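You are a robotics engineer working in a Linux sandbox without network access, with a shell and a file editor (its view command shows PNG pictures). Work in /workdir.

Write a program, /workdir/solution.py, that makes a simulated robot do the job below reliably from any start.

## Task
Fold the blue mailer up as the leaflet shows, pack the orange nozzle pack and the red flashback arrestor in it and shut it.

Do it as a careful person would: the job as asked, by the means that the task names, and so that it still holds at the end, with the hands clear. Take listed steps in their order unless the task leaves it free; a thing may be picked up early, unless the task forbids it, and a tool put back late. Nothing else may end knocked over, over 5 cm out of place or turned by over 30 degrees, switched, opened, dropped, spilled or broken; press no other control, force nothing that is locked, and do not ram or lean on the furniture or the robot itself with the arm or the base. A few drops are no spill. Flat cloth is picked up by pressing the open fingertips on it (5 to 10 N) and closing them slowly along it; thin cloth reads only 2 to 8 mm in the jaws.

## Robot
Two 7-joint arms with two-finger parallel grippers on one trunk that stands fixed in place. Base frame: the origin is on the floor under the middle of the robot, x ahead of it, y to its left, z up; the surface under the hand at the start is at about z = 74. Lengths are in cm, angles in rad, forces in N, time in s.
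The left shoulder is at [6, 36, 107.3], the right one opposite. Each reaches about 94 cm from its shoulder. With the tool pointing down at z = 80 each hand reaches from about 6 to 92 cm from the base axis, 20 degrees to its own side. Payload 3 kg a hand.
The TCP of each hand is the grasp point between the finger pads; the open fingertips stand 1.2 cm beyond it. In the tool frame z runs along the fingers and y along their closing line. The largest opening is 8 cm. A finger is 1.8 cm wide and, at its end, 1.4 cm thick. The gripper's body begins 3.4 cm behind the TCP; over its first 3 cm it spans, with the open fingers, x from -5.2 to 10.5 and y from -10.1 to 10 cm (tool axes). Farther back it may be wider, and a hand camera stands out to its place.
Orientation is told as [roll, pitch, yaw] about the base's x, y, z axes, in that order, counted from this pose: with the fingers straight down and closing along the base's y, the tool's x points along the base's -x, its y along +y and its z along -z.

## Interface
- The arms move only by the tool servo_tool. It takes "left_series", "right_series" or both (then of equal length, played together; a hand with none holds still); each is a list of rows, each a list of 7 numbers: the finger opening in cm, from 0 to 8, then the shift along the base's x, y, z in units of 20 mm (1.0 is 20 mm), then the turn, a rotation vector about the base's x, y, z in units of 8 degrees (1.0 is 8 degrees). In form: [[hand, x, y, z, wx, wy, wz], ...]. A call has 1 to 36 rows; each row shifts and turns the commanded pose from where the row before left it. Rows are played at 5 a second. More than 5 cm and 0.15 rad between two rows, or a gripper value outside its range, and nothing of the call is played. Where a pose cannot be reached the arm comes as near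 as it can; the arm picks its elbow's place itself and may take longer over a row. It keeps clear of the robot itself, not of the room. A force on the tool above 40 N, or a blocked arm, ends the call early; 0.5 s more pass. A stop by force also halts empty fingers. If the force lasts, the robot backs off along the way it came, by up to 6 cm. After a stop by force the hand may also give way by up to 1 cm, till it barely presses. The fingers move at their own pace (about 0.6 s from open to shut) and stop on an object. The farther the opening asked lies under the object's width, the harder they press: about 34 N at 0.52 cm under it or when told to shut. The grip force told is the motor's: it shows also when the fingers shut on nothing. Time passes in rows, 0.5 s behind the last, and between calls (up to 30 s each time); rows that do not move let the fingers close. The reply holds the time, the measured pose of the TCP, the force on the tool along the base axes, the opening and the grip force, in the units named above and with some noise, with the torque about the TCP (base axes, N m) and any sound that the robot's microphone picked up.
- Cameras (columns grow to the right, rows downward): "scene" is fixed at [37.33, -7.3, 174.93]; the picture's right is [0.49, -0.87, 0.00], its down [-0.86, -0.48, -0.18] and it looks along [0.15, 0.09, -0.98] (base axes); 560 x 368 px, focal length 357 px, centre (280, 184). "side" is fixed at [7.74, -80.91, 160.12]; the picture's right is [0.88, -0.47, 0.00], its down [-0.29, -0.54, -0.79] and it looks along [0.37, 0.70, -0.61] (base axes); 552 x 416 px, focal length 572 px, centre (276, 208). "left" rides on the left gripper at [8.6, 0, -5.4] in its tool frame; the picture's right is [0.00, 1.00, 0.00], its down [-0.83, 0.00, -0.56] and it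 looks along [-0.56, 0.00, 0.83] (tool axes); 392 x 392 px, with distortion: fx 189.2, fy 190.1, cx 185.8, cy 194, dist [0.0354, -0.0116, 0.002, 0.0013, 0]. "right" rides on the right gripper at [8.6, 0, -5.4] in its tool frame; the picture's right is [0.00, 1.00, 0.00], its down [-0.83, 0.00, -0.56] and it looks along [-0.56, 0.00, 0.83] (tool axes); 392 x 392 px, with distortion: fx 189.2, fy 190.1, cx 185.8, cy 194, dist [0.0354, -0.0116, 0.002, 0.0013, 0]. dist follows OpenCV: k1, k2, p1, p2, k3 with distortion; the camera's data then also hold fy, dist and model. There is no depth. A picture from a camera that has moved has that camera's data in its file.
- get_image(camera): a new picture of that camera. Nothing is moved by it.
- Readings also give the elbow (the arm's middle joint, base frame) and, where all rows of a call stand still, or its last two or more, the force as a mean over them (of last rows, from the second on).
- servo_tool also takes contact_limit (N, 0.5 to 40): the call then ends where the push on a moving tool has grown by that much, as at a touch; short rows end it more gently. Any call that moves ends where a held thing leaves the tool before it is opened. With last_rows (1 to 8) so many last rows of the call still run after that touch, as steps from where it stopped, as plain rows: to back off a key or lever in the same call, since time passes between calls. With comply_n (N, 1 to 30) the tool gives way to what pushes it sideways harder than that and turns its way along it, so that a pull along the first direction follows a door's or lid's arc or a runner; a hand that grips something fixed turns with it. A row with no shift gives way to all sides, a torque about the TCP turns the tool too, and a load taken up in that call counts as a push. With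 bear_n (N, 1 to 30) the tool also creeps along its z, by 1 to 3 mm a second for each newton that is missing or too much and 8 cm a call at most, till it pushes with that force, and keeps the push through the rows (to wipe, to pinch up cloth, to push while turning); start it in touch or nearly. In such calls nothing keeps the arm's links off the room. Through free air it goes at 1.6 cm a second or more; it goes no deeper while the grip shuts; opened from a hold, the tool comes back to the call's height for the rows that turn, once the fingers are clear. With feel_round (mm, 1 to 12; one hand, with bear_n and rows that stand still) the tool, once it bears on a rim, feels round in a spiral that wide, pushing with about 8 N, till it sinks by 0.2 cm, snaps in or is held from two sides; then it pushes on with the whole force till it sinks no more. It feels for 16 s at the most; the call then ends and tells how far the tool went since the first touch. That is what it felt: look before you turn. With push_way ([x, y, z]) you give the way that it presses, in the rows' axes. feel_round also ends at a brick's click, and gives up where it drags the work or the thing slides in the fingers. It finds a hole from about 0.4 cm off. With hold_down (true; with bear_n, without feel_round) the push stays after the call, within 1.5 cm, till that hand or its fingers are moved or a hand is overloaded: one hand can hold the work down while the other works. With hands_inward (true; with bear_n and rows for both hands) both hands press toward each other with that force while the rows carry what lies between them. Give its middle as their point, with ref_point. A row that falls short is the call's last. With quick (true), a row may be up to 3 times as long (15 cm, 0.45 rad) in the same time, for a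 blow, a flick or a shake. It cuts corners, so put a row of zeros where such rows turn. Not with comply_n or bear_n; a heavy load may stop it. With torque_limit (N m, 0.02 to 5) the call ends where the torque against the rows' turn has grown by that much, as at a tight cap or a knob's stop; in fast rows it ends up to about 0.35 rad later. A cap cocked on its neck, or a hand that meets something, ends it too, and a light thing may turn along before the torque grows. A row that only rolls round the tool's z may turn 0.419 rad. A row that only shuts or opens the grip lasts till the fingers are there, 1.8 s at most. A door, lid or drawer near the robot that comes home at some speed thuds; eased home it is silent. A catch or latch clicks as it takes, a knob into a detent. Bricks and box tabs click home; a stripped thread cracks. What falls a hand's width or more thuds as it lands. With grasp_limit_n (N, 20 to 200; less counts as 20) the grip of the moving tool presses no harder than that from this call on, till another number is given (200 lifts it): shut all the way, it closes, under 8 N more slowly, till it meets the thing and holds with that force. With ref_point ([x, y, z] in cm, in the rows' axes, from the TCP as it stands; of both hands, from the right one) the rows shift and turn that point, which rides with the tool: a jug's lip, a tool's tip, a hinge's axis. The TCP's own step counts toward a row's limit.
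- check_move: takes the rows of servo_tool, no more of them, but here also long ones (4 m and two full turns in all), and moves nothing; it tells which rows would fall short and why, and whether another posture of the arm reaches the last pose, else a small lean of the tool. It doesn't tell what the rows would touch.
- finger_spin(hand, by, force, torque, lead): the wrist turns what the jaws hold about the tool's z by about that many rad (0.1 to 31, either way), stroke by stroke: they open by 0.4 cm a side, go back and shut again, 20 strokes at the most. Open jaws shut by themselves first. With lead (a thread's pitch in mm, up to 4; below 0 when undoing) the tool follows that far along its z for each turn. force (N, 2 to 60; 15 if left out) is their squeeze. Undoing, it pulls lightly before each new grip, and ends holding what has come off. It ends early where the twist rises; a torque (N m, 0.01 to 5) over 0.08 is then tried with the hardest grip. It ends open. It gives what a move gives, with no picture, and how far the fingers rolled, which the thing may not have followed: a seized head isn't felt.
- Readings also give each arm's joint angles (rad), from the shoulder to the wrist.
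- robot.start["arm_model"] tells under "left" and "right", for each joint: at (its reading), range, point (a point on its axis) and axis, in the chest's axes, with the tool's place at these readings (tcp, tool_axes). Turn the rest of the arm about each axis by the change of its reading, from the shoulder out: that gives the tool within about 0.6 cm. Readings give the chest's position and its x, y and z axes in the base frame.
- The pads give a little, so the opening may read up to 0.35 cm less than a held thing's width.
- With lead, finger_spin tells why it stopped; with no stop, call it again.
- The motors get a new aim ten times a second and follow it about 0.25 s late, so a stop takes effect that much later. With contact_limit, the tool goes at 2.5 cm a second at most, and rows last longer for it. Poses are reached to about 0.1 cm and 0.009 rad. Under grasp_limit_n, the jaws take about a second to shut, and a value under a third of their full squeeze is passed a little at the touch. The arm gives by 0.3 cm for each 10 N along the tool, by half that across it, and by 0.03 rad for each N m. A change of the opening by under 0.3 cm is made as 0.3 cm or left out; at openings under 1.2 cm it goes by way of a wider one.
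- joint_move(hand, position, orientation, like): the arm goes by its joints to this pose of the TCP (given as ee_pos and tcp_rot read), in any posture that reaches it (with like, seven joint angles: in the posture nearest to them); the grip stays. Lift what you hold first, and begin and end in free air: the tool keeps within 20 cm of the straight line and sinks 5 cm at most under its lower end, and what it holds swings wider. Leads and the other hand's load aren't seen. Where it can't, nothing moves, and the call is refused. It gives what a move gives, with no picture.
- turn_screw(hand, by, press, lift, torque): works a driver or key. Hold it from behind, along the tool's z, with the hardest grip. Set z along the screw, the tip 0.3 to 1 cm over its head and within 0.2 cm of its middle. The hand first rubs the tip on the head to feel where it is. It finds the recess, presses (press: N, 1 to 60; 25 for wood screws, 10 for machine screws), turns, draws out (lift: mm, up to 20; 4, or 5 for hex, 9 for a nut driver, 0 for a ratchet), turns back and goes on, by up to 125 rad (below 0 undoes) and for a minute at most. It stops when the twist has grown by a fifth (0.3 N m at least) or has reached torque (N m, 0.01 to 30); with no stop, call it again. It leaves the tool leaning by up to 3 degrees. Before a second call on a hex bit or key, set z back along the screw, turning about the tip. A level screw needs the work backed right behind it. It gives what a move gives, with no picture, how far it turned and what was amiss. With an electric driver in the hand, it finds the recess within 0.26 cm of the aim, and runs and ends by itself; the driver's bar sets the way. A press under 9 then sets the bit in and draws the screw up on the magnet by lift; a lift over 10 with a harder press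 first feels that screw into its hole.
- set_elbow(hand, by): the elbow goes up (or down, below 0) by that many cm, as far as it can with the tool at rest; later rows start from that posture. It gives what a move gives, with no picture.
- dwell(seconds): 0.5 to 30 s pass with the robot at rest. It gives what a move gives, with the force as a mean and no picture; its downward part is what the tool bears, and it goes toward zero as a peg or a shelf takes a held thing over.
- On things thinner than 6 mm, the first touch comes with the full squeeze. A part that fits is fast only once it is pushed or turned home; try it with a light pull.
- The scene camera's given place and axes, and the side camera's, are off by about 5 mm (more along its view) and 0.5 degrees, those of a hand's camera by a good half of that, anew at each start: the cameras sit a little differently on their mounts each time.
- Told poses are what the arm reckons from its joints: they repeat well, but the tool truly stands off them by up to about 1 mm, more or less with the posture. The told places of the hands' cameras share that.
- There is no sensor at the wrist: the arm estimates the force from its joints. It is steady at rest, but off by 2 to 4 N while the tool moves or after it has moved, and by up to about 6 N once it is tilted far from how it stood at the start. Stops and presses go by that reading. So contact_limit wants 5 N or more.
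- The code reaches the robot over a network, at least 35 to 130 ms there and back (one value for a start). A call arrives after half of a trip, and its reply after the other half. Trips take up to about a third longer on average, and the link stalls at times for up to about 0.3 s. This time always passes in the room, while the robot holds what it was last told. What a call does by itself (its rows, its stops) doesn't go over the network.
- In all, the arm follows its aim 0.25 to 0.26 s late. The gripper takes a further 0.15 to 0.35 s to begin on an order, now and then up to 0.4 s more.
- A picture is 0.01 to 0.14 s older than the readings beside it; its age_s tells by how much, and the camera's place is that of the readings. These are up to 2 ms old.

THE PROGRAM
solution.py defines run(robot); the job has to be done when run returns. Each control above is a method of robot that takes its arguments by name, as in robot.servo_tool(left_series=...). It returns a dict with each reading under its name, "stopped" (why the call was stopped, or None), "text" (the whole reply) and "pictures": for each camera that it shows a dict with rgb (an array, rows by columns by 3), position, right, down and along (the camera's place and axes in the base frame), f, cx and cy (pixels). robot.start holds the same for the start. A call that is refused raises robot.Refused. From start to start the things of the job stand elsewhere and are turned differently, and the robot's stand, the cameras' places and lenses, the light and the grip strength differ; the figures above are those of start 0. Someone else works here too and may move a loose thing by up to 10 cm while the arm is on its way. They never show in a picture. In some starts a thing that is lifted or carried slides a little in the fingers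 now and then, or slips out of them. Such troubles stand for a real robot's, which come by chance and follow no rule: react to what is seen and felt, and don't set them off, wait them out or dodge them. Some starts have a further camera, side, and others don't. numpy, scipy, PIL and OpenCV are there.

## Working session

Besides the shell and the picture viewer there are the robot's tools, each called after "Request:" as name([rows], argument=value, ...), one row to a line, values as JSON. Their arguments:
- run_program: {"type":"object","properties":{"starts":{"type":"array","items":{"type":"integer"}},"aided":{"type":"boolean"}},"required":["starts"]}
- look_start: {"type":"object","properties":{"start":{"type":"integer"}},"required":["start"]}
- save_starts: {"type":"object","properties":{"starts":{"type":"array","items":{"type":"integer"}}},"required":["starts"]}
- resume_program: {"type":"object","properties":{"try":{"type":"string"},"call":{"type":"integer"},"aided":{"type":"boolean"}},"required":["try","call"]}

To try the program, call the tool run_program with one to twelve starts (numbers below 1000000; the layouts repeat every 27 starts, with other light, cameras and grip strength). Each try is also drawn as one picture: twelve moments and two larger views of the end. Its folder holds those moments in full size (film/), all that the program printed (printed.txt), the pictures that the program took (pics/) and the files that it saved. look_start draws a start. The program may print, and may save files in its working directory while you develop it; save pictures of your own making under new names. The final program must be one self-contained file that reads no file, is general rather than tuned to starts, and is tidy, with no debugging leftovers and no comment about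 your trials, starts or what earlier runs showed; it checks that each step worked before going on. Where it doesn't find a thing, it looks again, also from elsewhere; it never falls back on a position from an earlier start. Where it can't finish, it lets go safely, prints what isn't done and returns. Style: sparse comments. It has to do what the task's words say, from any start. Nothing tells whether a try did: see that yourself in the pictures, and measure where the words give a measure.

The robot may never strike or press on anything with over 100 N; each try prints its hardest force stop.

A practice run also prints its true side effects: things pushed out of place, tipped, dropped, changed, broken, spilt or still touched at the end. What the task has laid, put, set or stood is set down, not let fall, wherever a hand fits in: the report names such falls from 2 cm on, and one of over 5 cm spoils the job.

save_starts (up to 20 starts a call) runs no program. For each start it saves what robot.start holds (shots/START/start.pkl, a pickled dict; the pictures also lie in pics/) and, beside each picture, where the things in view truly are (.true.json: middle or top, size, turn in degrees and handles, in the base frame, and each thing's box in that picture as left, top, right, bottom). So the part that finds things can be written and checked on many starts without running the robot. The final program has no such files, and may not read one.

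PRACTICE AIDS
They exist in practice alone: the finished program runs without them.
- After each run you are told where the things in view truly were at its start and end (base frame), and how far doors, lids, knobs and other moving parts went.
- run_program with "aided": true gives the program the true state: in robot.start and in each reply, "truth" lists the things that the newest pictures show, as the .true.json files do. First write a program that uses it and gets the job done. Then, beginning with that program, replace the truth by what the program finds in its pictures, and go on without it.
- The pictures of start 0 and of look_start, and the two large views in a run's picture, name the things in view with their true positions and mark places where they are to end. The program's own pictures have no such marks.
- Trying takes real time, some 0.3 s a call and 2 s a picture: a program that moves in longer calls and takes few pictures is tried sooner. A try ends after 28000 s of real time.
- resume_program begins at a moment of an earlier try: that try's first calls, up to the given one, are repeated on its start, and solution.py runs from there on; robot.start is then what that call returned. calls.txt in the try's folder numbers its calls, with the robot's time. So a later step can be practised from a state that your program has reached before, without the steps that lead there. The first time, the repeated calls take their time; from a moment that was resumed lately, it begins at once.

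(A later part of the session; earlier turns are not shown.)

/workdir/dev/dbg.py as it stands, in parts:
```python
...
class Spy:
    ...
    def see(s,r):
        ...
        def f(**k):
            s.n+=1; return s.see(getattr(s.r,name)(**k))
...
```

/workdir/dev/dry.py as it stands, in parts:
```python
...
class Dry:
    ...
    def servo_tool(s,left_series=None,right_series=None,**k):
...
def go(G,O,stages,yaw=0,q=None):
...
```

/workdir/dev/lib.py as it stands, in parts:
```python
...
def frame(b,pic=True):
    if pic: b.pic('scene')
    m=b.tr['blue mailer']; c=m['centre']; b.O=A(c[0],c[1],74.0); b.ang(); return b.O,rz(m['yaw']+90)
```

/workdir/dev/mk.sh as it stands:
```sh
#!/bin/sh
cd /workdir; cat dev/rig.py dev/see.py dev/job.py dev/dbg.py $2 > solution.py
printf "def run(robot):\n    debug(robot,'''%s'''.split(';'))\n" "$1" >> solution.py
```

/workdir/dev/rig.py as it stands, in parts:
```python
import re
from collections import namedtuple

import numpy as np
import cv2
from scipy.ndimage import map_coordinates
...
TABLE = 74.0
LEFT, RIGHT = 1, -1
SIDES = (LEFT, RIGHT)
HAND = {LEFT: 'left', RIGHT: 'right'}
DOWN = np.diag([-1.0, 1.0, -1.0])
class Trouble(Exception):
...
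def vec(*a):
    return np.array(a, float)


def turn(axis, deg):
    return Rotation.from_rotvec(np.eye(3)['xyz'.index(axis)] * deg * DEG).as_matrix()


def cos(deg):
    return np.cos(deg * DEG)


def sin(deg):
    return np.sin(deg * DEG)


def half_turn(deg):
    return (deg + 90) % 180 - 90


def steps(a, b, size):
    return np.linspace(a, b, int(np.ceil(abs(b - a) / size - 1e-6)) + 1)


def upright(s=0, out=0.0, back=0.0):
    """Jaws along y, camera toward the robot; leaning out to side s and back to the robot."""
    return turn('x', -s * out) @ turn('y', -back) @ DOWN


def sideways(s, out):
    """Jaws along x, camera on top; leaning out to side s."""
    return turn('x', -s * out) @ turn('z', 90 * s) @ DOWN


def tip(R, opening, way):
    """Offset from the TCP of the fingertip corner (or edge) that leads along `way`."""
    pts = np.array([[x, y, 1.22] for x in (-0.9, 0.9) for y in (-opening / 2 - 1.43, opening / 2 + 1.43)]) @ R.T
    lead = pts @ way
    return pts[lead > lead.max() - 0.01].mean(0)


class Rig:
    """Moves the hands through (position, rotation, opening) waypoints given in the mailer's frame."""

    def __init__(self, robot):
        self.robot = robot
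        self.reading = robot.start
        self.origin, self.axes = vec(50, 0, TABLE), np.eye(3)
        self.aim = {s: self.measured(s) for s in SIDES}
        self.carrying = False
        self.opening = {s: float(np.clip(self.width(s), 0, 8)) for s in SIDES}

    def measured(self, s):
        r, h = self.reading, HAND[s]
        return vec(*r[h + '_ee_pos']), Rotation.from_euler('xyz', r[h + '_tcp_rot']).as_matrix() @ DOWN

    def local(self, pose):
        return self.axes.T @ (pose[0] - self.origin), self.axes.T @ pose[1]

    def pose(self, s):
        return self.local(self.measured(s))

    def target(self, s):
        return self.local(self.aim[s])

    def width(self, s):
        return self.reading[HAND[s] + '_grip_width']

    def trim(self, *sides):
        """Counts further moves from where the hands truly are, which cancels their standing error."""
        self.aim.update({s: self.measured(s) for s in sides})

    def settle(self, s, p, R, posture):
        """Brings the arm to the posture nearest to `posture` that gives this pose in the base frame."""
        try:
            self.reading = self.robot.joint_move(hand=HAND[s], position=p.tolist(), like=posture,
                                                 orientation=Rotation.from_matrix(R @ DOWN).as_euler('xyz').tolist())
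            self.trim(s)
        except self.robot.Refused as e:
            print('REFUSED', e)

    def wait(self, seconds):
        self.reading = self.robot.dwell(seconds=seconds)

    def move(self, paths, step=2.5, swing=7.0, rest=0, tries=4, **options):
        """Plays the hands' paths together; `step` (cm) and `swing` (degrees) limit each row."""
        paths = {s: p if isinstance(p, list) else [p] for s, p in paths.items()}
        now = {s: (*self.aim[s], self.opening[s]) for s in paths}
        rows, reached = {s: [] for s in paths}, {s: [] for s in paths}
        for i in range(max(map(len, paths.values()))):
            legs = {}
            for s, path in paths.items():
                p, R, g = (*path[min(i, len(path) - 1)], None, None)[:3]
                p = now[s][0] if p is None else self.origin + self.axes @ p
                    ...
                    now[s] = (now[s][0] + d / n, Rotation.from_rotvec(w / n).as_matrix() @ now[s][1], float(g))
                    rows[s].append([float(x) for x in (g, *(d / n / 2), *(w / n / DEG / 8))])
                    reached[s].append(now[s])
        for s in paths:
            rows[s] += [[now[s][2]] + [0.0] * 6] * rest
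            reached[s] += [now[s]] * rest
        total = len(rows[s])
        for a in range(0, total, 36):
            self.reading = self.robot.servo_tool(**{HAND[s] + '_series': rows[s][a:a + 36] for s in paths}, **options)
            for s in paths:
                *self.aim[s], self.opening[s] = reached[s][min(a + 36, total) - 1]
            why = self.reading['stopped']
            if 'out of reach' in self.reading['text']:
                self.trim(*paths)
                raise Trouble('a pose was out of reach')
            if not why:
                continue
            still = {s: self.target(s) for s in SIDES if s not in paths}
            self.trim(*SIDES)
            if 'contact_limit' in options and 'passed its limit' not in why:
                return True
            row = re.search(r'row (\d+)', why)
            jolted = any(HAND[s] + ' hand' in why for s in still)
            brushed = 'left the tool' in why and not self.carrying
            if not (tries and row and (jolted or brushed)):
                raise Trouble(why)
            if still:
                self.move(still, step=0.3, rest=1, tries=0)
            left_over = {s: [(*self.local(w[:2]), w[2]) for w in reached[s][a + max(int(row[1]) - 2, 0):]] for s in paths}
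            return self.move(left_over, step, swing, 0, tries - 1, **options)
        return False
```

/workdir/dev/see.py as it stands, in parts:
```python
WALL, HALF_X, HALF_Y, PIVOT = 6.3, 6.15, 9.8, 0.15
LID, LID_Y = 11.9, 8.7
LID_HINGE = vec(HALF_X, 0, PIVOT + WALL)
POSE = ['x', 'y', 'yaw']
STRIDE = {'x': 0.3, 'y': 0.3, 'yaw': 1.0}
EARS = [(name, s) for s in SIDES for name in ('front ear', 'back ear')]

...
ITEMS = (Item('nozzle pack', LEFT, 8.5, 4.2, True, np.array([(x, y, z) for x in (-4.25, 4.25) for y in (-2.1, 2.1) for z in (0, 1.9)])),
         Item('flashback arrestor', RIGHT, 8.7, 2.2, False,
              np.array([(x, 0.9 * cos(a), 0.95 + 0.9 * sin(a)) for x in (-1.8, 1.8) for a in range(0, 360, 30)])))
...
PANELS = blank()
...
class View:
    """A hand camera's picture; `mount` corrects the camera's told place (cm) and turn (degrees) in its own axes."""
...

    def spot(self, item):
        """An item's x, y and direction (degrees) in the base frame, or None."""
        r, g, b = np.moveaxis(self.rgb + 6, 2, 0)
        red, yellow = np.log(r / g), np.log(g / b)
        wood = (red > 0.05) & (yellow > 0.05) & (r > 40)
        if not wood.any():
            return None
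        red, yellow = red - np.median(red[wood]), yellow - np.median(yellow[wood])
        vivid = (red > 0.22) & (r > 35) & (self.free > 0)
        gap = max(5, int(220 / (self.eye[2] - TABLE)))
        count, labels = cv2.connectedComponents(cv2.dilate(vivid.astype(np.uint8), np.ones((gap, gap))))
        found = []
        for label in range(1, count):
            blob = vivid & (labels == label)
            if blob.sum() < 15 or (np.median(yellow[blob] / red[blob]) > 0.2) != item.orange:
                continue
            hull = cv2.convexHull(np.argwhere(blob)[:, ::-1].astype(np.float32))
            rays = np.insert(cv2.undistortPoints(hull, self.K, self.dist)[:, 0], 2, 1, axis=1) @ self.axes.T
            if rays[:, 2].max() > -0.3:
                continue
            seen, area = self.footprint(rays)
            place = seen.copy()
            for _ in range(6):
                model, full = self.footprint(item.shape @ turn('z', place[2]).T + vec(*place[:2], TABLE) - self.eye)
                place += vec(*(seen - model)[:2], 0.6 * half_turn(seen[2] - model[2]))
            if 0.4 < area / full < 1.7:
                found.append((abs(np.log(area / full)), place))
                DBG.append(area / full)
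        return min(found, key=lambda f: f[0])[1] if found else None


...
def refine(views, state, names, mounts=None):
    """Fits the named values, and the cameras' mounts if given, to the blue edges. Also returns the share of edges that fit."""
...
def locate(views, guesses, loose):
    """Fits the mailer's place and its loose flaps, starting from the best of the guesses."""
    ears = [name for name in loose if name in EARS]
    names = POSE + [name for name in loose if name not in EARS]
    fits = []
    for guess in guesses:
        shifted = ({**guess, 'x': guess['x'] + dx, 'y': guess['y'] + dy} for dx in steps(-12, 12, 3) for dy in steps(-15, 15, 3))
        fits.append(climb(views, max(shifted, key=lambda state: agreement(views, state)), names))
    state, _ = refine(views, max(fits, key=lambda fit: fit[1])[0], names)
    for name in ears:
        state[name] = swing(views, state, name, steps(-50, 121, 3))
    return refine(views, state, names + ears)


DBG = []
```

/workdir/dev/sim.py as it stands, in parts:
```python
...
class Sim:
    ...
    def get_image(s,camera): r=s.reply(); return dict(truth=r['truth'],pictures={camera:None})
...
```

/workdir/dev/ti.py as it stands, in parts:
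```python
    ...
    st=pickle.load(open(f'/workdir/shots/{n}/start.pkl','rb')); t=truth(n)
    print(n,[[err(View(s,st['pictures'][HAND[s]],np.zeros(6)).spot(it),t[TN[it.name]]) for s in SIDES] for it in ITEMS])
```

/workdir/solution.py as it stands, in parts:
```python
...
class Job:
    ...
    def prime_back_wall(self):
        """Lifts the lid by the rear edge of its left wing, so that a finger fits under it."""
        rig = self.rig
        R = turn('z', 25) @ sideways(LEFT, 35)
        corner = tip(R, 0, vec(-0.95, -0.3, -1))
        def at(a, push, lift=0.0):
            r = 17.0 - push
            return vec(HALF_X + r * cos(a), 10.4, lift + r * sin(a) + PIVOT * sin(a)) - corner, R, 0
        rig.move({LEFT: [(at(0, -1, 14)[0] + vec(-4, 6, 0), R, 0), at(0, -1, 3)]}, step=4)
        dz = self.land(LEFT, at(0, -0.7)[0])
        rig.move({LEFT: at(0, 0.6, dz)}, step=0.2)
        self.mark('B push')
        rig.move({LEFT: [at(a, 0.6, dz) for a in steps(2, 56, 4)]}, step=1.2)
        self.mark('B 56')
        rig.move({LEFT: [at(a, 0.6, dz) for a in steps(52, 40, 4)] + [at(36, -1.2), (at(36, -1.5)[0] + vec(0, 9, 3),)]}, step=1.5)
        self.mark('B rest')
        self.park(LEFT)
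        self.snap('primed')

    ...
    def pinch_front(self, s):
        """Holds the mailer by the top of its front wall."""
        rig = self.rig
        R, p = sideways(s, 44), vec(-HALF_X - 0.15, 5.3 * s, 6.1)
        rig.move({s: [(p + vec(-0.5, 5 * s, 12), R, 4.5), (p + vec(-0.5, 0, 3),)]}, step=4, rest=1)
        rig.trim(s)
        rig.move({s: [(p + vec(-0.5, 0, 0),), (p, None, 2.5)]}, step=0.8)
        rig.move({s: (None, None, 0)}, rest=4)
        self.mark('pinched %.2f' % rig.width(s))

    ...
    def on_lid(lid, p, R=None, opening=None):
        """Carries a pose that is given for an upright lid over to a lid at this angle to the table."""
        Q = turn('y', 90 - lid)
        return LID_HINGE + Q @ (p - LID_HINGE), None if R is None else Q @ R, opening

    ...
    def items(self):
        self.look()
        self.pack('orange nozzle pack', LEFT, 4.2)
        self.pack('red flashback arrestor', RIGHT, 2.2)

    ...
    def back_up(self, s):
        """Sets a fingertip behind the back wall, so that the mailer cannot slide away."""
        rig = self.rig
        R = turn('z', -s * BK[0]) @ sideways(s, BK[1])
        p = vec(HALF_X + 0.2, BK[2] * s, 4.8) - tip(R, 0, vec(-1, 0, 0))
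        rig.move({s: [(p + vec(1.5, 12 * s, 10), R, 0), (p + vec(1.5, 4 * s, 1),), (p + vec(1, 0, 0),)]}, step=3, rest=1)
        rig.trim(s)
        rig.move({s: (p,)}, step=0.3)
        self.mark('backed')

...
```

```bash
cd /workdir; cp dev/rig.py dev/rig_old.py; python3 - <<'E'
r=open('dev/rig.py').read()
a=r.index("class Rig:"); b=r.index("    def measured(self, s):")
r=r[:a]+'''class Rig:
    """Moves the hands through (position, rotation, opening) waypoints given in the mailer's frame."""

    def __init__(self, robot):
        self.robot = robot
        self.reading = robot.start
        self.origin, self.axes = vec(50, 0, TABLE), np.eye(3)
        self.aim = {s: self.measured(s) for s in SIDES}
        self.opening = {s: float(np.clip(self.width(s), 0, 8)) for s in SIDES}
        self.carrier = None
        self.clicks = 0

    def call(self, control, **arguments):
        try:
            self.reading = getattr(self.robot, control)(**arguments)
        except self.robot.Refused as refusal:
            raise Trouble(str(refusal)) from refusal
        self.clicks += sum(heard.count('click') for heard in re.findall(r'heard:.*', self.reading['text']))

'''+r[b:]
a=r.index("    def settle("); b=r.index("    def move(")
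r=r[:a]+'''    def settle(self, s, p, R, posture):
        """Brings the arm to the posture nearest to `posture` that gives this pose in the base frame."""
        with suppress(Trouble):
            self.call('joint_move', hand=HAND[s], position=p.tolist(), like=posture,
                      orientation=Rotation.from_matrix(R @ DOWN).as_euler('xyz').tolist())
            self.trim(s)

    def wait(self, seconds):
        self.call('dwell', seconds=seconds)

    def jaws(self, s, opening, rest=3, **options):
        self.move({s: (None, None, opening)}, rest=rest, **options)

'''+r[b:]
r=r.replace("self.reading = self.robot.servo_tool(**{HAND[s]","self.call('servo_tool', **{HAND[s]")
r=r.replace("not self.carrying","not self.carrier").replace("from collections import namedtuple\n","from collections import namedtuple\nfrom contextlib import suppress\nfrom functools import partial\n")
r=r.replace('''        """Plays the hands' paths together; `step` (cm) and `swing` (degrees) limit each row."""''','''        """Plays the hands' paths together; `step` (cm) and `swing` (degrees) limit each row. Tells whether a touch ended it."""''')
open('dev/rig.py','w').write(r)

s=open('dev/see.py').read()
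s=s.replace('''    def spot(self, item):
        """An item's x, y and direction (degrees) in the base frame, or None."""''','''    def sightings(self, item):
        """Patches that may be the item, each as its misfit in size and its x, y and direction (degrees) in the base frame."""''')
s=s.replace('''        if not wood.any():
            return None
''','''        if not wood.any():
            return
''').replace("        found = []\n","").replace('''                found.append((abs(np.log(area / full)), place))
                DBG.append(area / full)
        return min(found, key=lambda f: f[0])[1] if found else None
''','''                yield abs(np.log(area / full)), place
''').replace("\n\nDBG = []\n","")
s=s.replace("    return refine(views, state, names + ears)","    return refine(views, state, names + ears)\n").rstrip('\n')+'\n'
open('dev/see.py','w').write(s)
E
cat > dev/job.py <<'E'


Step = namedtuple('Step', 'what act done outcomes')


class Job:
    """Folds, packs and shuts the mailer. A side s names a hand as well; angles are in degrees from flat."""

    def __init__(self, robot):
        self.rig = Rig(robot)
        self.mounts = {s: np.zeros(6) for s in SIDES}
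        self.state = dict.fromkeys(POSE + list(PANELS)[1:], 0.0)
        self.loose, self.views, self.locked = [], [], set()

    def plan(self):
        state = self.state
        raised = {'back': 90, 'lid': 57, 'front': 30, ('back ear', LEFT): -41, ('back ear', RIGHT): -41}
        plan = [Step('lift the lid off the table', self.prime_back_wall, lambda: state['back'] + state['lid'] > 10, [{'back': 10, 'lid': 10}]),
                Step('fold the back wall up', self.back_wall, lambda: state['back'] > 80 and state['front'] > 18,
                     [raised, {**raised, 'front': 0}, {'back': 40, 'lid': 45}]),
                Step('fold the front wall up', self.front_wall, lambda: state['front'] > 75, [{'front': 83}])]
        for s in SIDES:
            plan.append(Step(f'fold the {HAND[s]} ears in', partial(self.ears, s), lambda s=s: not self.open_ears(s),
                             [{('front ear', s): 95, ('back ear', s): 95}]))
        for s in SIDES:
            rolled = [{('outer', s): o, ('top', s): t, ('inner', s): i} for o, t, i in ((90, 70, 108), (43, 54, 62), (40, 10, 6))]
            plan.append(Step(f'fold and lock the {HAND[s]} side', partial(self.side, s), lambda s=s: s in self.locked, rolled))
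        for item in ITEMS:
            plan.append(Step(f'pack the {item.name}', partial(self.pack, item), lambda item=item: self.packed(item), []))
        return plan + [
            Step('fold the wings and the tuck flap', self.flaps, lambda: state['tuck'] > 48 and min(state['wing', s] for s in SIDES) > 93,
                 [{'lid': 91, 'tuck': 60, ('wing', LEFT): 103, ('wing', RIGHT): 103}, {'tuck': 60}, {'tuck': 60, ('wing', LEFT): 103}]),
            Step('lower the lid', self.lower_lid, lambda: state['lid'] > 122, [{'lid': 131}]),
            Step('shut the lid', self.shut, lambda: state['lid'] > 173, [{'lid': 180, 'tuck': 89}, {'lid': 143}])]

    def achieve(self, step, tries=4):
        self.loose += dict.fromkeys(name for outcome in step.outcomes for name in outcome if name not in self.loose)
        for _ in range(tries):
            try:
                self.park()
                self.make_room()
                step.act()
            except Trouble:
                self.retreat()
            self.look(step.outcomes)
            if step.done():
                return
        raise Trouble(f'could not {step.what}')

    # Looking

    def park(self, *sides):
        """Takes the hands up beside the mailer, with the elbows turned out."""
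        rig = self.rig
        places = {s: (vec(58, rig.origin[1] + 22 * s, 101), upright(s, 10, -15)) for s in sides or SIDES}
        rig.move({s: (*rig.local(place), 8) for s, place in places.items()}, step=4)
        for s, place in places.items():
            rig.settle(s, *place, [0.3 * s, 0.5, -0.3 * s, 2.0, 0, 1.0, 0])

    def view(self, s):
        return View(s, self.rig.robot.get_image(camera=HAND[s])['pictures'][HAND[s]], self.mounts[s])

    def views_from(self, vantage):
        poses = {s: [(vec(-6.4, 20 * s, 29), upright(s, 25)),
                     (vec(6, 24 * s, 27), sideways(-s, -5)),
                     (vec(2, 24 * s, 30), upright(s, 10, -15))][vantage] for s in SIDES}
        self.rig.move({s: (*pose, 8) for s, pose in poses.items()}, step=4, rest=1)
        return [self.view(s) for s in SIDES]

    def adopt(self, state):
        self.state.update(state)
        self.rig.origin, self.rig.axes = vec(state['x'], state['y'], TABLE), turn('z', state['yaw'])

    def survey(self):
        """Finds the flat blank, and fits the mounts of the hands' cameras to it."""
        ahead = [{**self.state, 'x': 52, 'y': y} for y in (-15, 15)]
        self.views = [View(s, self.rig.robot.start['pictures'][HAND[s]], self.mounts[s]) for s in SIDES]
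        for _ in range(3):
            state, share = locate(self.views, ahead, [])
            if share > 0.3:
                self.adopt(state)
            self.views = self.views_from(0) + self.views_from(1)
            mounts = {s: np.zeros(6) for s in SIDES}
            state, share = refine(self.views, locate(self.views, [self.state], [])[0], POSE, mounts)
            if share > 0.75:
                self.mounts = mounts
                self.adopt(state)
                return
            self.views = self.views_from(2)
        raise Trouble('could not find the flat mailer')

    def look(self, outcomes):
        """Fits the mailer to new pictures; `outcomes` are the changes that the last step may have made."""
        changes = [{name: a for name, a in outcome.items() if name in self.loose} for outcome in outcomes]
        guesses = [{**self.state, **change} for change in changes if change] + [dict(self.state)]
        self.views = []
        for vantage, needed in ((0, 0.6), (2, 0.5), (1, 0.35)):
            self.views += self.views_from(vantage)
            state, share = locate(self.views, guesses, self.loose)
            if share > needed:
                self.adopt(state)
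                return
        raise Trouble('could not make out the mailer')

    def has_moved(self, s):
        """Whether the camera of hand s sees the mailer elsewhere; if so, that place is taken over."""
        state, share = locate([self.view(s)], [self.state], [])
        moved = share > 0.4 and np.hypot(state['x'] - self.state['x'], state['y'] - self.state['y']) > 0.8
        if moved:
            self.adopt(state)
        return moved

    def spot(self, item, views):
        """The item's x, y and direction in the mailer's frame, or None."""
        found = [sighting for view in views for sighting in view.sightings(item)]
        if not found:
            return None
        x, y, direction = min(found, key=lambda sighting: sighting[0])[1]
        p, _ = self.rig.local((vec(x, y, TABLE), np.eye(3)))
        return vec(p[0], p[1], half_turn(direction - self.state['yaw']))

    def find(self, item):
        place = self.spot(item, self.views)
        posts = [(s, x, y * s) for s in (item.side, -item.side) for x, y in ((0, 33), (-8, 22), (8, 42))]
        while place is None:
            if not posts:
                raise Trouble(f'could not find the {item.name}')
            s, x, y = posts.pop(0)
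            self.rig.move({s: (vec(x, y, 26), upright(), 8)}, step=4, rest=1)
            place = self.spot(item, [self.view(s)])
        return place

    # Holding and letting go

    def hold_down(self, s, x, y, R, above=12, check=True):
        """Presses the card on the table with the open fingertips."""
        rig = self.rig
        p = vec(x, y, 0.8) - tip(R, 8, vec(0, 0, -1))
        rig.move({s: [(p + vec(0, 0, above), R, 8), (p,)]}, step=4, rest=1)
        if check and self.has_moved(-s):
            raise Trouble('the mailer has moved')
        rig.trim(s)
        rig.move({s: (p - vec(0, 0, 1.1),)}, step=0.3, rest=1)

    def lift_off(self, s, by=12):
        p = self.rig.target(s)[0]
        self.rig.move({s: [(p + vec(0, 0, 1.5),), (p + vec(0, 0, by),)]}, step=3)

    def draw_back(self, s, by):
        p, R = self.rig.target(s)
        self.rig.move({s: (p - by * R[:, 2],)})

    def grip(self, s, p, R, opening=5):
        """Takes a flap by its faces, coming in along the fingers."""
        rig = self.rig
        before = p - 6 * R[:, 2]
        rig.move({s: [(before + vec(0, 3 * s, 4), R, opening), (before,)]}, step=4, rest=1)
        rig.trim(s)
        rig.move({s: (p,)}, step=1.5)
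        self.pinch(s)

    def pinch(self, s):
        self.rig.jaws(s, 0, rest=4)
        if not 0.15 < self.rig.width(s) < 0.8:
            raise Trouble('the fingers have no card between them')

    def retreat(self):
        """Lets go of everything and clears the hands."""
        rig = self.rig
        rig.trim(*SIDES)
        if rig.carrier:
            self.put_back(rig.carrier)
        for s in sorted(SIDES, key=rig.width):
            with suppress(Trouble):
                rig.jaws(s, min(rig.width(s) + 2, 8), rest=4, grasp_limit_n=200)
            with suppress(Trouble):
                self.draw_back(s, 7)
                self.lift_off(s, max(2, 18 - rig.pose(s)[0][2]))

    # Back and front walls

    def prime_back_wall(self):
        """Lifts the lid by the rear edge of its left wing, so that a finger fits under it."""
        rig = self.rig
        self.hold_down(RIGHT, -4.2, 0, upright(back=22))
        R = turn('z', 25) @ sideways(LEFT, 35)
        corner = tip(R, 0, vec(-0.95, -0.3, -1))

        def at(a, push, lift=0.07):
            r = 17.0 - push
            return vec(HALF_X + r * cos(a), 10.4, lift + (r + PIVOT) * sin(a)) - corner, R, 0

        rig.move({LEFT: [(at(0, -1, 14)[0] + vec(-4, 6, 0), R, 0), at(0, -1, 3)]}, step=4)
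        for height, step in ((0.6, 1), (0.25, 0.08), (0.09, 0.08)):
            rig.move({LEFT: at(0, -0.7, height)}, step=step, rest=1)
            rig.trim(LEFT)
        rig.move({LEFT: at(0, 0.6)}, step=0.2)
        rig.move({LEFT: [at(a, 0.6) for a in steps(2, 56, 4)]}, step=1.2)
        rig.move({LEFT: [at(a, 0.6) for a in steps(52, 40, 4)] + [at(36, -1.2, 0), (at(36, -1.5)[0] + vec(0, 9, 3),)]}, step=1.5)
        self.lift_off(RIGHT)

    @staticmethod
    def on_wing(wall, lid, tilt=0.0):
        """Left hand on the lid's wing, for these angles of the back wall to the floor, and of lid and floor to the table."""
        p = vec(-HALF_X, 12.6, PIVOT) + 2 * HALF_X * rise(tilt) + WALL * rise(wall + tilt) + 7.3 * rise(lid)
        return p, turn('y', 90 - lid) @ sideways(LEFT, 55)

    def scoop_lid(self):
        """Slides a finger under the left wing, raises the lid with it and shuts the fingers on the wing."""
        rig = self.rig
        R = turn('y', 20) @ sideways(LEFT, 50)
        first = max(self.state['lid'] - 10, 20)
        path = [(self.on_wing(a - 3, a + 3)[0] + vec(0, np.interp(a, (26, 60), (2, 0)), 0), R, np.interp(a, (20, 68), (8, 1.5)))
                for a in steps(first, 68, 6)]
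        p = path[0][0] if first > 20 else vec(16.8, 14.6, 3.6)
        rig.move({LEFT: [(p + vec(-0.3, 6.4, 5.4), R, path[0][2]), (p + vec(0, 3.4, 0),)]})
        rig.move({LEFT: (p,)}, step=0.5)
        rig.move({LEFT: path}, step=0.8)
        self.pinch(LEFT)

    def back_wall(self):
        """Overbends the back wall by the lid; then tilts the floor up from the held front wall, which starts that crease."""
        rig, state = self.rig, self.state
        self.hold_down(RIGHT, -4.2, 0, upright(back=22))
        if state['back'] < 60:
            self.scoop_lid()
        else:
            self.grip(LEFT, *self.on_wing(state['back'], state['lid']))
        rig.move({LEFT: [self.on_wing(a, min(a + 6, 95)) for a in steps(max(65, state['back']), 135, 6)]}, step=1.2)
        rig.move({LEFT: self.on_wing(164, 95)}, step=0.3, rest=1)
        rig.wait(8)
        rig.move({LEFT: [self.on_wing(a, np.interp(a, (83, 164), (60, 95))) for a in steps(164, 83, 6)]}, step=1.2)
        if state['front'] < 18:
            self.lift_off(RIGHT, 2)
            self.hold_down(RIGHT, -8.6, -2, upright(back=22), above=1.5, check=False)

            def tilt(a, b, **options):
                rig.move({LEFT: [self.on_wing(83, min(60 + t, 80), t) for t in steps(a, b, 5)]}, **options)

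            tilt(0, 62, step=1.5, rest=3)
            rig.wait(4)
            tilt(62, 32, step=1.5)
            self.lift_off(RIGHT, 4)
            tilt(32, 0, step=1)
        self.lift_off(RIGHT, 8)
        rig.jaws(LEFT, 3)
        self.draw_back(LEFT, 7)

    def front_wall(self):
        rig = self.rig
        self.hold_down(LEFT, 0.8, 11, upright(back=-5))
        R = turn('y', -25) @ sideways(RIGHT, 44)

        def at(a, r=5.0):
            return vec(-HALF_X, -5.5, PIVOT) + r * rise(180 - a) - 0.15 * rise(90 - a) - tip(R, 0, vec(1, 0, -0.6)), R, 0

        p = at(13, 7)[0]
        rig.move({RIGHT: [(p + vec(1, 0, 11), R, 0), (p + vec(0, 0, 4),), (p,)]}, step=3, rest=1)
        rig.trim(RIGHT)
        rig.move({RIGHT: [at(a, np.interp(a, (16, 30, 60), (5.6, 5.4, 5.0))) for a in steps(16, 70, 8)]}, step=0.5)
        rig.move({RIGHT: [at(a) for a in steps(78, 134, 8)]}, step=1)
        rig.move({RIGHT: at(150)}, step=0.3, rest=1)
        rig.wait(8)
        rig.move({RIGHT: [at(a) for a in steps(150, 70, 8)] + [(at(70)[0] + vec(-1, -3, 6),)]}, step=1.2)
        self.lift_off(LEFT)

    # Ears

    def open_ears(self, s):
        return [end for end, name in ((-1, 'front ear'), (1, 'back ear')) if self.state[name, s] < 84]

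    @staticmethod
    def on_ear(s, end, a):
        """One finger behind the front (end -1) or back (end 1) ear at its angle a; from 90 on, the other backs the wall."""
        R = sideways(s, np.interp(a, (-20, 40), (66, 60)))
        r = np.interp(a, (0, 20, 90, 130), (5.75, 4.4, 3.8, 3.0))
        wall = HALF_X + np.interp(a, (90, 150), (0.4 if end < 0 else 0.2, 0.1))
        pad = wall - r * sin(a) + 0.15 * cos(a) + 1.43 * np.interp(a, (80, 110), (1, 0))
        backing = wall + np.interp(a, (90, 150), (0.9, 0.15))
        opening = np.interp(a, (50, 80), (0, 1)) * max(backing - pad, 0)
        y = 9.5 + r * cos(a) + 0.15 * sin(a) - np.interp(a, (0, 20), (1.1, 0))
        return vec(end * (pad + opening / 2), s * (y + 1.51), np.interp(a, (-20, 40), (3.7, 3.3))), R, opening

    def ears(self, s):
        rig = self.rig
        self.hold_down(-s, 0, -s * 19, sideways(-s, 30))
        for end in self.open_ears(s):
            at = partial(self.on_ear, s, end)
            first = -46 if end > 0 else -10
            p, R, _ = at(first)
            p = p + vec(end, 0, 0)
            rig.move({s: [(p + vec(0, 7 * s, 8), R, 0), (p + vec(0, 3.5 * s, 1.5),), (p,)]}, step=3, rest=1)
            rig.trim(s)
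            rig.move({s: [at(a) for a in steps(first, 165, 10)]}, step=0.6, rest=2)
            rig.wait(3)
            p = at(80)[0]
            rig.move({s: [at(a) for a in steps(165, 80, 10)] + [(p + vec(0, 3 * s, 0),), (p + vec(0, 8 * s, 2.5),)]}, step=1)
        self.lift_off(-s)

    # Side walls

    @staticmethod
    def on_side(outer, curl, along):
        """(y, z) of a point on the inner wall's underside, for the outer wall's angle and the inner wall's angle to it."""
        p = vec(HALF_Y, 0, PIVOT) + WALL * rise(outer) + 0.7 * rise(outer + curl / 2) + along * rise(outer + curl)
        return (p + 0.15 * rise(outer + curl - 90))[::2]

    @staticmethod
    def finger_at(s, point, out, across, opening=0.0):
        """Pose that puts the spot `across` outward from the middle of the fingers' end at the (y, z) of side s."""
        R = upright(s, out)
        return vec(0, s * point[0], point[1]) - R @ vec(0, s * across, 1.22), R, opening

    def backed(self, s, curl):
        """The inner finger on the inner wall, the outer finger behind the outer wall."""
        out = np.interp(curl, (90, 170), (33, 0))
        point = self.on_side(92, curl, 3)
        opening = (HALF_Y + np.interp(curl, (50, 90), (1.0, 0.1)) - point[0]) / cos(out)
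        return self.finger_at(s, point, out, -opening / 2, opening)

    def astride(self, s, opening, out=0.0, z=2.9):
        return self.finger_at(s, (HALF_Y + 0.17, z), out, opening / 2, opening)

    def pinch_front(self, s):
        """Holds the mailer by the top of its front wall."""
        rig = self.rig
        R, p = sideways(s, 44), vec(-HALF_X - 0.15, 5.3 * s, 6.1)
        rig.move({s: [(p + vec(-0.5, 5 * s, 12), R, 4.5), (p + vec(-0.5, 0, 3),)]}, step=4, rest=1)
        if self.has_moved(-s):
            raise Trouble('the mailer has moved')
        rig.trim(s)
        rig.move({s: [(p + vec(-0.5, 0, 0),), (p, None, 2.5)]}, step=0.8)
        self.pinch(s)

    def raise_side(self, s):
        """The other hand tips the mailer, so that a finger fits under side s; that finger raises it and starts to curl it."""
        rig = self.rig
        held, edge = rig.target(-s), vec(0, -s * HALF_Y, 0)

        def tipped(a):
            return edge + turn('x', s * a) @ (held[0] - edge), turn('x', s * a) @ held[1]

        def under(outer, curl=None):
            point = self.on_side(outer, curl or 0.4 * outer - 3, np.interp(outer, (8, 40), (5.5, 3)))
            return self.finger_at(s, point, 33, -1.43)

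        p, R, _ = self.finger_at(s, (24.3, 4.0), 30, -1.43)
        rig.move({s: [(p + vec(0, 0, 12), R, 0), (p + vec(0, 0, 1),), (p,)]}, step=4)
        rig.trim(s)
        rig.move({-s: tipped(12)}, swing=2, rest=1)
        rig.move({s: (p - vec(0, 2.8 * s, 0),)}, step=0.5)
        rig.move({s: [under(a) for a in (21, 24, 27, 30)], -s: [tipped(a) for a in (9, 6, 3, 0)]}, step=0.5)
        rig.move({s: [under(a) for a in steps(36, 48, 6)]}, step=0.6)
        rig.move({s: [under(a, np.interp(a, (48, 80, 92), (16, 20, 50))) for a in steps(54, 92, 6)]}, step=0.8)

    def raise_curled_side(self, s):
        """Raises a side that has sprung back curled, with the fingers round the curl."""
        rig = self.rig

        def round_it(outer):
            point = vec(HALF_Y, 0, PIVOT) + 4.5 * rise(outer) + 0.15 * rise(outer - 90)
            opening = np.interp(outer, (60, 92), (7.5, 6))
            return self.finger_at(s, point[::2], np.interp(outer, (50, 92), (45, 33)), opening / 2, opening)

        first = np.clip(self.state['outer', s] - 14, 28, 70)
        p, R, opening = round_it(first)
        rig.move({s: [(p + vec(0, 7 * s, 10), R, opening), (p - 6 * R[:, 2],)]}, step=4, rest=1)
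        rig.trim(s)
        rig.move({s: [round_it(a) for a in steps(first, 92, 6)]}, step=0.7)

    def lock_side(self, s):
        """Pinches the double wall and presses it down till both tabs click into their slots."""
        rig = self.rig
        astride, heard = partial(self.astride, s), rig.clicks
        rig.move({s: [astride(3.6, 5), astride(2.8), astride(2.3)]}, step=0.3, rest=1)
        # The tabs drag on the floor; rocking the pinch lifts them along.
        rig.move({s: [astride(1.95, 4), astride(1.6, 8), astride(1.25, 12)]}, step=0.3, swing=2, rest=2)
        rig.jaws(s, 0)
        for _ in range(3):
            rig.move({s: astride(1)[:2]}, swing=2, rest=2)
            if rig.width(s) < 1.1:
                break
            rig.move({s: astride(1.25, 12)[:2]}, swing=2, rest=2)
        for _ in range(4):
            rig.move({s: (astride(1)[0], upright(), 1.5)}, swing=2, rest=4, grasp_limit_n=200)
            if rig.clicks < heard + 2:
                rig.move({s: (astride(1, z=1.73)[0],)}, step=0.3, rest=2)
                rig.jaws(s, 0, rest=6, grasp_limit_n=20)
                rig.jaws(s, 1.5, rest=4, grasp_limit_n=200)
            rig.move({s: (astride(1, z=1.3)[0],)}, step=0.2, rest=2)
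            if rig.clicks >= heard + 2:
                fixed = {'front': 90, 'back': 88.5, ('front ear', s): 90, ('back ear', s): 90, ('outer', s): 90, ('top', s): 87, ('inner', s): 93}
                self.state.update(fixed)
                self.loose = [name for name in self.loose if name not in fixed]
                self.locked.add(s)
                break
        rig.move({s: (astride(1)[0], None, 3)}, rest=3)
        self.lift_off(s, 14)

    def side(self, s):
        rig = self.rig
        curl = self.state['top', s] + self.state['inner', s]
        self.pinch_front(-s)
        if curl < 60:
            self.raise_side(s)
        else:
            self.raise_curled_side(s)
        rig.move({s: [self.backed(s, c) for c in steps(60 if curl < 60 else 100, 137, 7)]}, step=0.4)
        self.lock_side(s)
        rig.jaws(-s, 3, rest=4)
        self.lift_off(-s)

    # Items

    def packed(self, item):
        place = self.spot(item, self.views)
        return place is not None and abs(place[0]) < 4.5 and abs(place[1]) < 7.5

    def make_room(self):
        """Slides items away that lie where the hands have to work."""
        for item in ITEMS:
            place = self.spot(item, self.views)
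            if place is None or not -17 < place[0] < 24 or self.packed(item):
                continue
            x, y, direction = place
            nearest = abs(y) - abs(item.length / 2 * sin(direction)) - abs(item.width / 2 * cos(direction))
            if abs(y) < 24.5 if len(self.locked) == 2 else nearest < 26.5:
                self.slide_away(item, LEFT if y > 0 else RIGHT, place)

    def close_look(self, item, s, pose):
        self.rig.move({s: pose}, step=4, rest=1)
        self.views = [self.view(s)]
        place = self.spot(item, self.views)
        if place is None:
            raise Trouble(f'lost sight of the {item.name}')
        return place

    def slide_away(self, item, s, place):
        rig = self.rig
        x, y, _ = self.close_look(item, s, (vec(place[0] - 3, place[1], 20), upright(), 8))
        R = sideways(s, 25)
        p = vec(x, y - 0.3 * s, 0) - tip(R, 0, vec(0, 0, -1))
        rig.move({s: [(p + vec(0, 3 * s, 16), R, 0), (p + vec(0, 0, 5),)]}, step=3, rest=1)
        rig.move({s: (p + vec(0, 0, 0.8),)}, step=0.3, contact_limit=6)
        rig.move({s: (rig.target(s)[0] + vec(0, 34 * s - y, 0),)}, step=0.8, bear_n=6)
        rig.trim(s)
        self.lift_off(s)
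        self.close_look(item, s, (vec(x - 3, 34 * s, 20), upright(), 8))
        self.park(s)

    def take(self, item):
        """Picks an item up with the nearer hand, and returns that hand."""
        rig = self.rig
        place = self.find(item)
        s = LEFT if place[1] > 0 else RIGHT

        def over(place, height):
            if abs(place[1]) < 23.5:
                raise Trouble(f'the {item.name} lies too near the mailer')
            return vec(place[0], place[1], height), turn('z', place[2]) @ upright(), 8

        for _ in range(4):
            aim = self.close_look(item, s, over(place, 12))
            place = self.close_look(item, s, over(aim, 5))
            if np.hypot(*(place - aim)[:2]) < 0.8 and abs(half_turn(place[2] - aim[2])) < 8:
                break
        rig.trim(s)
        if rig.move({s: over(aim, 1.6)}, step=1, contact_limit=12):
            raise Trouble(f'the fingers came down on the {item.name}')
        rig.jaws(s, 0, rest=6, grasp_limit_n=30)
        rig.carrier = s
        self.check_hold(item)
        return s

    def check_hold(self, item):
        if not 1.5 < self.rig.width(self.rig.carrier) < item.width + 0.6:
            raise Trouble(f'the {item.name} is not held')

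    def set_down(self, s, p):
        rig = self.rig
        rig.trim(s)
        if rig.move({s: (p,)}, step=0.8, rest=1, contact_limit=8) and rig.pose(s)[0][2] > p[2] + 2.5:
            raise Trouble('something is in the way')
        rig.carrier = None
        rig.jaws(s, min(rig.width(s) + 1, 8), rest=4, grasp_limit_n=200)
        self.lift_off(s, 10)

    def put_back(self, s):
        """Sets what the hand still holds down beside the mailer."""
        rig = self.rig
        with suppress(Trouble):
            if rig.width(s) > 1.5 and rig.pose(s)[0][2] > 2:
                self.lift_off(s, max(2, 12 - rig.pose(s)[0][2]))
                rig.move({s: [(vec(4, 32 * s, 12), upright()), (vec(4, 32 * s, 5),)]}, step=2)
                self.set_down(s, vec(4, 32 * s, 1.6))
        rig.carrier = None

    def pack(self, item):
        rig = self.rig
        inside = [self.spot(other, self.views) for other in ITEMS if self.packed(other)]
        s = self.take(item)
        slot = -int(np.copysign(1, inside[0][1])) if inside else s
        R, spot = upright(slot, -13), vec(0.4, 3.5 * slot, 2.45)
        rig.move({s: [(rig.target(s)[0] + vec(0, 0, 9.4),), (vec(-0.5, 23 * s, 12), upright())]}, step=2)
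        for _ in range(3):
            self.check_hold(item)
            rig.move({s: (spot + vec(0, 0, 7.5), R)}, step=2, rest=1)
            if not self.has_moved(-s):
                break
        self.check_hold(item)
        self.set_down(s, spot)

    # Wings and tuck flap

    @staticmethod
    def on_lid(lid, p, R, opening=None):
        """Carries a pose that is given for an upright lid over to a lid at this angle to the table."""
        Q = turn('y', 90 - lid)
        return LID_HINGE + Q @ (p - LID_HINGE), Q @ R, opening

    def wing_grip(self, s, lid, a=0.0, back=0.0):
        Q = turn('z', s * a)
        R = Q @ sideways(-s, -60)
        return self.on_lid(lid, vec(HALF_X, s * LID_Y, 13.0) + Q @ vec(0, 3.9 * s, 0) - back * R[:, 2], R)[:2]

    def tuck_grip(self, s, lid, a=0.0, back=0.0):
        Q = turn('y', -a)
        R = Q @ sideways(s, 62)
        return self.on_lid(lid, LID_HINGE + vec(0, 6.2 * s, LID) + Q @ vec(0, 0, 4.2) - back * R[:, 2], R)[:2]

    def wing_sweep(self, s, lid, a):
        """One fingertip behind the wing at its angle a; from 90 on, the other backs the lid."""
        r = np.interp(a, (20, 90, 130), (4.4, 3.8, 3.0))
        pad = -r * sin(a) + 0.15 * cos(a) + 1.43 * np.interp(a, (80, 110), (1, 0))
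        opening = np.interp(a, (50, 80), (0, 1)) * max(np.interp(a, (80, 120), (0.5, 0.15)) - pad, 0)
        p = vec(HALF_X + pad + opening / 2, s * (LID_Y + r * cos(a) + 0.15 * sin(a) + 1.36), 13.6)
        return self.on_lid(lid, p, sideways(-s, -80), opening)

    def fold_tuck(self, s, lid):
        rig = self.rig
        at, first = partial(self.tuck_grip, s, lid), self.state['tuck']
        self.grip(s, *at(first), 4)
        rig.move({s: [at(a) for a in steps(first, 108, 6)]}, step=1.2, rest=1)
        rig.wait(3)
        rig.move({s: [at(a) for a in steps(108, 60, 7)]})
        rig.jaws(s, 3)
        rig.move({s: [at(60, 6), at(20, 10)]})

    def twist_wing(self, s, lid):
        """Twists the gripped wing to start its crease, and lets it go."""
        rig = self.rig
        rig.move({s: [self.wing_grip(s, lid, a) for a in steps(0, 84, 6)]}, step=1.2, rest=1)
        rig.wait(3)
        rig.move({s: [self.wing_grip(s, lid, a) for a in steps(84, 45, 7)]})
        rig.jaws(s, 3)
        self.draw_back(s, 5.5)

    def squeeze_wing(self, s, lid):
        """Sweeps the wing over and squeezes it flat on the lid, and keeps that hold."""
        rig = self.rig
        p, R, _ = self.wing_sweep(s, lid, 15)
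        rig.move({s: [(p + vec(-1, 5 * s, 0), R, 0), (p + vec(0, 3 * s, 0),), (p,)]}, rest=1)
        rig.trim(s)
        rig.move({s: [self.wing_sweep(s, lid, a) for a in steps(15, 160, 10)]}, step=0.6, rest=2)
        rig.move({s: (self.wing_sweep(s, lid, 172)[0], None, 0)}, rest=4)
        if not 0.45 < rig.width(s) < 1.2:
            raise Trouble('the wing is not folded')

    def free_wing(self, s, lid):
        p, R, _ = self.wing_sweep(s, 90, 172)
        path = [(vec(HALF_X + 0.15 - 0.44 * g, p[1], p[2]), R, g) for g in steps(1.4, 7.4, 0.6)]
        path.append((path[-1][0] + vec(0, 7 * s, 0), R))
        self.rig.move({s: [self.on_lid(lid, *pose) for pose in path]}, step=1)

    def flaps(self):
        """One hand holds the lid by a wing while the other folds; then both bend the lid forward, so that it stands upright."""
        rig, lid = self.rig, self.state['lid']
        flat = [s for s in SIDES if self.state['wing', s] < 25]
        for s in (RIGHT, LEFT):
            if s == LEFT and self.state['tuck'] < 48:
                self.fold_tuck(s, lid)
            if s in flat:
                self.grip(s, *self.wing_grip(s, lid), 4.5 - 0.5 * s)
            else:
                self.squeeze_wing(s, lid)
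        for s in flat:
            self.twist_wing(s, lid)
            self.squeeze_wing(s, lid)
        rig.move({s: [self.wing_sweep(s, a, 172)[:2] for a in steps(lid, 116, 6)] for s in SIDES}, step=1, rest=2)
        rig.wait(3)
        rig.move({s: [self.wing_sweep(s, a, 172)[:2] for a in steps(116, 92, 6)] for s in SIDES}, step=1)
        for s in SIDES:
            self.free_wing(s, 92)

    # Lid

    @staticmethod
    def lid_point(lid, along):
        return LID_HINGE + along * rise(lid) + 0.15 * rise(lid - 90)

    def lower_lid(self):
        """Bends the lid down with a fingertip, so that it stays low enough for one hand to span it and the tuck flap."""
        rig = self.rig
        R = upright(LEFT, 0, -5)

        def at(a):
            return self.lid_point(a, np.interp(a, (90, 150), (10.8, 9))) - R @ vec(0.9, 0, 1.22), R, 0

        first = self.state['lid'] - 19
        p = at(first)[0]
        rig.move({LEFT: [(p + vec(1.5, 6, 10), R, 0), (p + vec(1.5, 0, 5),), (p,)]}, step=3, rest=1)
        rig.trim(LEFT)
        rig.move({LEFT: [at(a) for a in steps(first, 160, 5)]}, step=0.8)
        rig.wait(4)
        rig.move({LEFT: [at(a) for a in steps(160, 110, 6)]}, step=1)
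        self.lift_off(LEFT, 8)

    def back_up(self, s):
        """Sets a fingertip behind the back wall, so that the mailer cannot slide away."""
        rig = self.rig
        R = turn('z', -s * 30) @ sideways(s, 65)
        p = vec(HALF_X + 0.2, 6 * s, 4.8) - tip(R, 0, vec(-1, 0, 0))
        rig.move({s: [(p + vec(1.5, 12 * s, 10), R, 0), (p + vec(1.5, 4 * s, 1),), (p + vec(1, 0, 0),)]}, step=3, rest=1)
        rig.trim(s)
        rig.move({s: (p,)}, step=0.3)

    def shut(self):
        """One finger bears on the lid while the other draws the tuck flap in behind the front wall; then the lid is pressed home."""
        rig = self.rig

        def at(lid, opening=8.0, tilt=None):
            tilt = max(152 - lid, -8) if tilt is None else tilt
            R = turn('y', tilt) @ sideways(LEFT, 15)
            return self.lid_point(lid, 5.8) + vec(0, -3, 0) - rise(-tilt) * opening / 2 - R @ vec(-0.9, 0, 1.22), R, opening

        self.back_up(RIGHT)
        p, R, _ = at(122, 8, 26)
        rig.move({LEFT: [(p - 9 * R[:, 2] + vec(-4, 5, 0), R, 8), (p - 3 * R[:, 2],)]}, step=3, rest=1)
        rig.trim(LEFT)
        rig.move({LEFT: [at(a, 8, 26) for a in steps(122, 145, 4)] + [at(145, 8, a) for a in steps(26, 7, 3)]}, step=0.5)
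        rig.move({LEFT: [at(145, g) for g in steps(7.65, 5.55, 0.35)]}, rest=3)
        rig.move({LEFT: [at(a, 5.55) for a in steps(145, 160, 2)]}, rest=1)
        rig.move({LEFT: [at(160, g) for g in steps(5.9, 8, 0.35)]}, rest=2)
        rig.move({LEFT: [at(a) for a in steps(160, 183, 2)]}, rest=3)
        self.lift_off(LEFT, 8)
        p = rig.target(RIGHT)[0]
        rig.move({RIGHT: [(p + vec(1.5, 0, 0),), (p + vec(1.5, -8, 4),)]})


def run(robot):
    job = Job(robot)
    plan = job.plan()
    try:
        job.survey()
        while plan:
            job.achieve(plan[0])
            plan.pop(0)
    except Trouble as trouble:
        job.retreat()
        print(f'Stopped: {trouble}. Not done: ' + '; '.join(step.what for step in plan) + '.')
E
python3 - <<'E'
r=open('/workdir/dev/rig.py').read()
r=r.replace('''def half_turn(deg):''','''def rise(deg):
    """Unit vector that rises by this angle from the x axis."""
    return vec(cos(deg), 0, sin(deg))


def half_turn(deg):''')
open('/workdir/dev/rig.py','w').write(r)
E
cat dev/scan.py; sed -n 1,30p dev/geo.py
```

```text
import sys; sys.path.insert(0,'/workdir/dev')
import dry,numpy as np
from kin import M
np.set_printoptions(precision=2,suppress=True,linewidth=200)
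CORN=[(47.5,-2),(47.5,13),(58.5,-2),(58.5,13)]
def worst(G,stage,origins=CORN,yaws=(0,)):
    out={h:(9,) for h in M}
    for O in origins:
      for yaw in yaws:
        r=dry.go(G,O,'park;'+stage,yaw)
        for e in r.log:
            if not e['tag'].startswith(stage.split(';')[-1]): continue
            for h,x in e['err'].items():
                lo,hi=M[h]['range'].T; m=np.minimum(e['q'][h]-lo,hi-e['q'][h]); m[3]=min(m[3],e['q'][h][3]-.55)
                v=m.min()-(x if x>.1 else 0)
                if v<out[h][0]: out[h]=(v,'j%d'%(m.argmin()+1),O,e['tag'].split(':')[1])
    return out
fmt=lambda o:' | '.join('%s %.2f %s %s %s'%(h[0],*v) for h,v in o.items() if len(v)>1)
if __name__=='__main__':
    G=dry.load()
    for st in sys.argv[1].split(';'):
        for a in eval(sys.argv[2]):
            G['SW'].update({1:a,-1:a}); print(st,a,fmt(worst(G,st)))
"""Convex-part model of arms and mailer, distances (MuJoCo as a geometry engine) and a small renderer."""
import numpy as np, cv2, mujoco
from scipy.spatial import ConvexHull
from scipy.spatial.transform import Rotation as Rot
from kin import fk, M, ik
D=np.pi/180
def box(x,y,z): return np.array([[a,b,c] for a in x for b in y for c in z],float)
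def cyl(a,b,r,r2=None,n=12):
    a=np.array(a,float);b=np.array(b,float);d=(b-a)/np.linalg.norm(b-a);u=np.cross(d,[.3,.5,.81]);u/=np.linalg.norm(u);v=np.cross(d,u)
    c=np.array([np.cos(t)*u+np.sin(t)*v for t in np.arange(n)*2*np.pi/n]); return np.vstack([a+r*c,b+(r2 or r)*c])
cu,cv_=np.array([.83,0,.56]),np.array([.56,0,-.83])
HAND={'body':np.vstack([box((-1.3,1.3),(-9.5,9.5),[-3.45]),box((-1.9,1.9),(-6,6),[-3.45]),box((-1.8,1.8),(-10.1,10.1),[-4.4,-9]),box((-3.1,3.1),(-3,3),[-9,-10])]),
 'blk':box((-5.25,-2.4),(-1.7,1.7),(-4.6,-10)),
 'cam':np.array([np.array([8.55,y,-5.35])+a*cu+b*cv_ for y in(-1.5,1.5) for a in(-1.15,1.15) for b in (0,2.9)]),
 'rod':cyl((9.4,0,-6.7),(2,0,-10.5),0.6,n=6),
 'l7':cyl((0,0,-10),(0,0,-15.6),4.4),'wing':np.vstack([box((-4,4),[0],(-10.6,-14.8)),box((-2.7,2.7),[-8.9],(-11,-14.3))]),
 'plug':box((-1,1),(2,9.5),(-9,-11.5))}
def finger(s): return {'tip':box((-.9,.9),(0,s*1.43),(-.65,1.22)),'shank':np.vstack([box((-.9,.9),(s*.7,s*1.43),[-.6]),box((-1,1),(s*1.3,s*2.65),(-2.3,-3.5))])}
def arm_parts(h):
    q=M[h]['at']; p,R,P,Ax,T=fk(h,q); w=P[4]; a6=Ax[5]*np.sign(Ax[5][1])*(1 if h=='right' else -1); z=R[:,2]
    d=Ax[4]*np.sign(Ax[4]@(w-P[3])); j7=p-20.7*z
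    parts={'l6a':(5,cyl(p-15.6*z,p-28.8*z,4.4)),'l6b':(5,np.vstack([cyl(w-5.4*a6,w+3.6*a6,4.9),cyl(j7+3*z,j7-3*z,4.2)])),
      'l5w':(4,np.vstack([cyl(w+3.6*a6,w+10.5*a6,5.2),cyl(w+10.5*a6,w+13*a6,5.2,3.5)])),'l5f':(4,np.vstack([cyl(w+5.5*a6,w+11.5*a6,4),cyl(w-24*d+2*a6,w-22*d+2*a6,5)])),
      'l5u':(4,cyl(w-38*d,w-22*d,6)),'elb':(3,cyl(P[3]-9*Ax[3],P[3]+9*Ax[3],5.5)),'up':(2,cyl(P[1],P[2],6.5))}
    out={}
    for k,(i,V) in parts.items(): Ri,ti=T[i]; out[k]=(i,(V-ti)@Ri)
    return out
ARM={h:arm_parts(h) for h in M}
def slab(poly): return np.array([[x,y,z] for x,y in poly for z in(-.15,.15)])
def mir(poly,s): return [(x,s*y) for x,y in poly]
```

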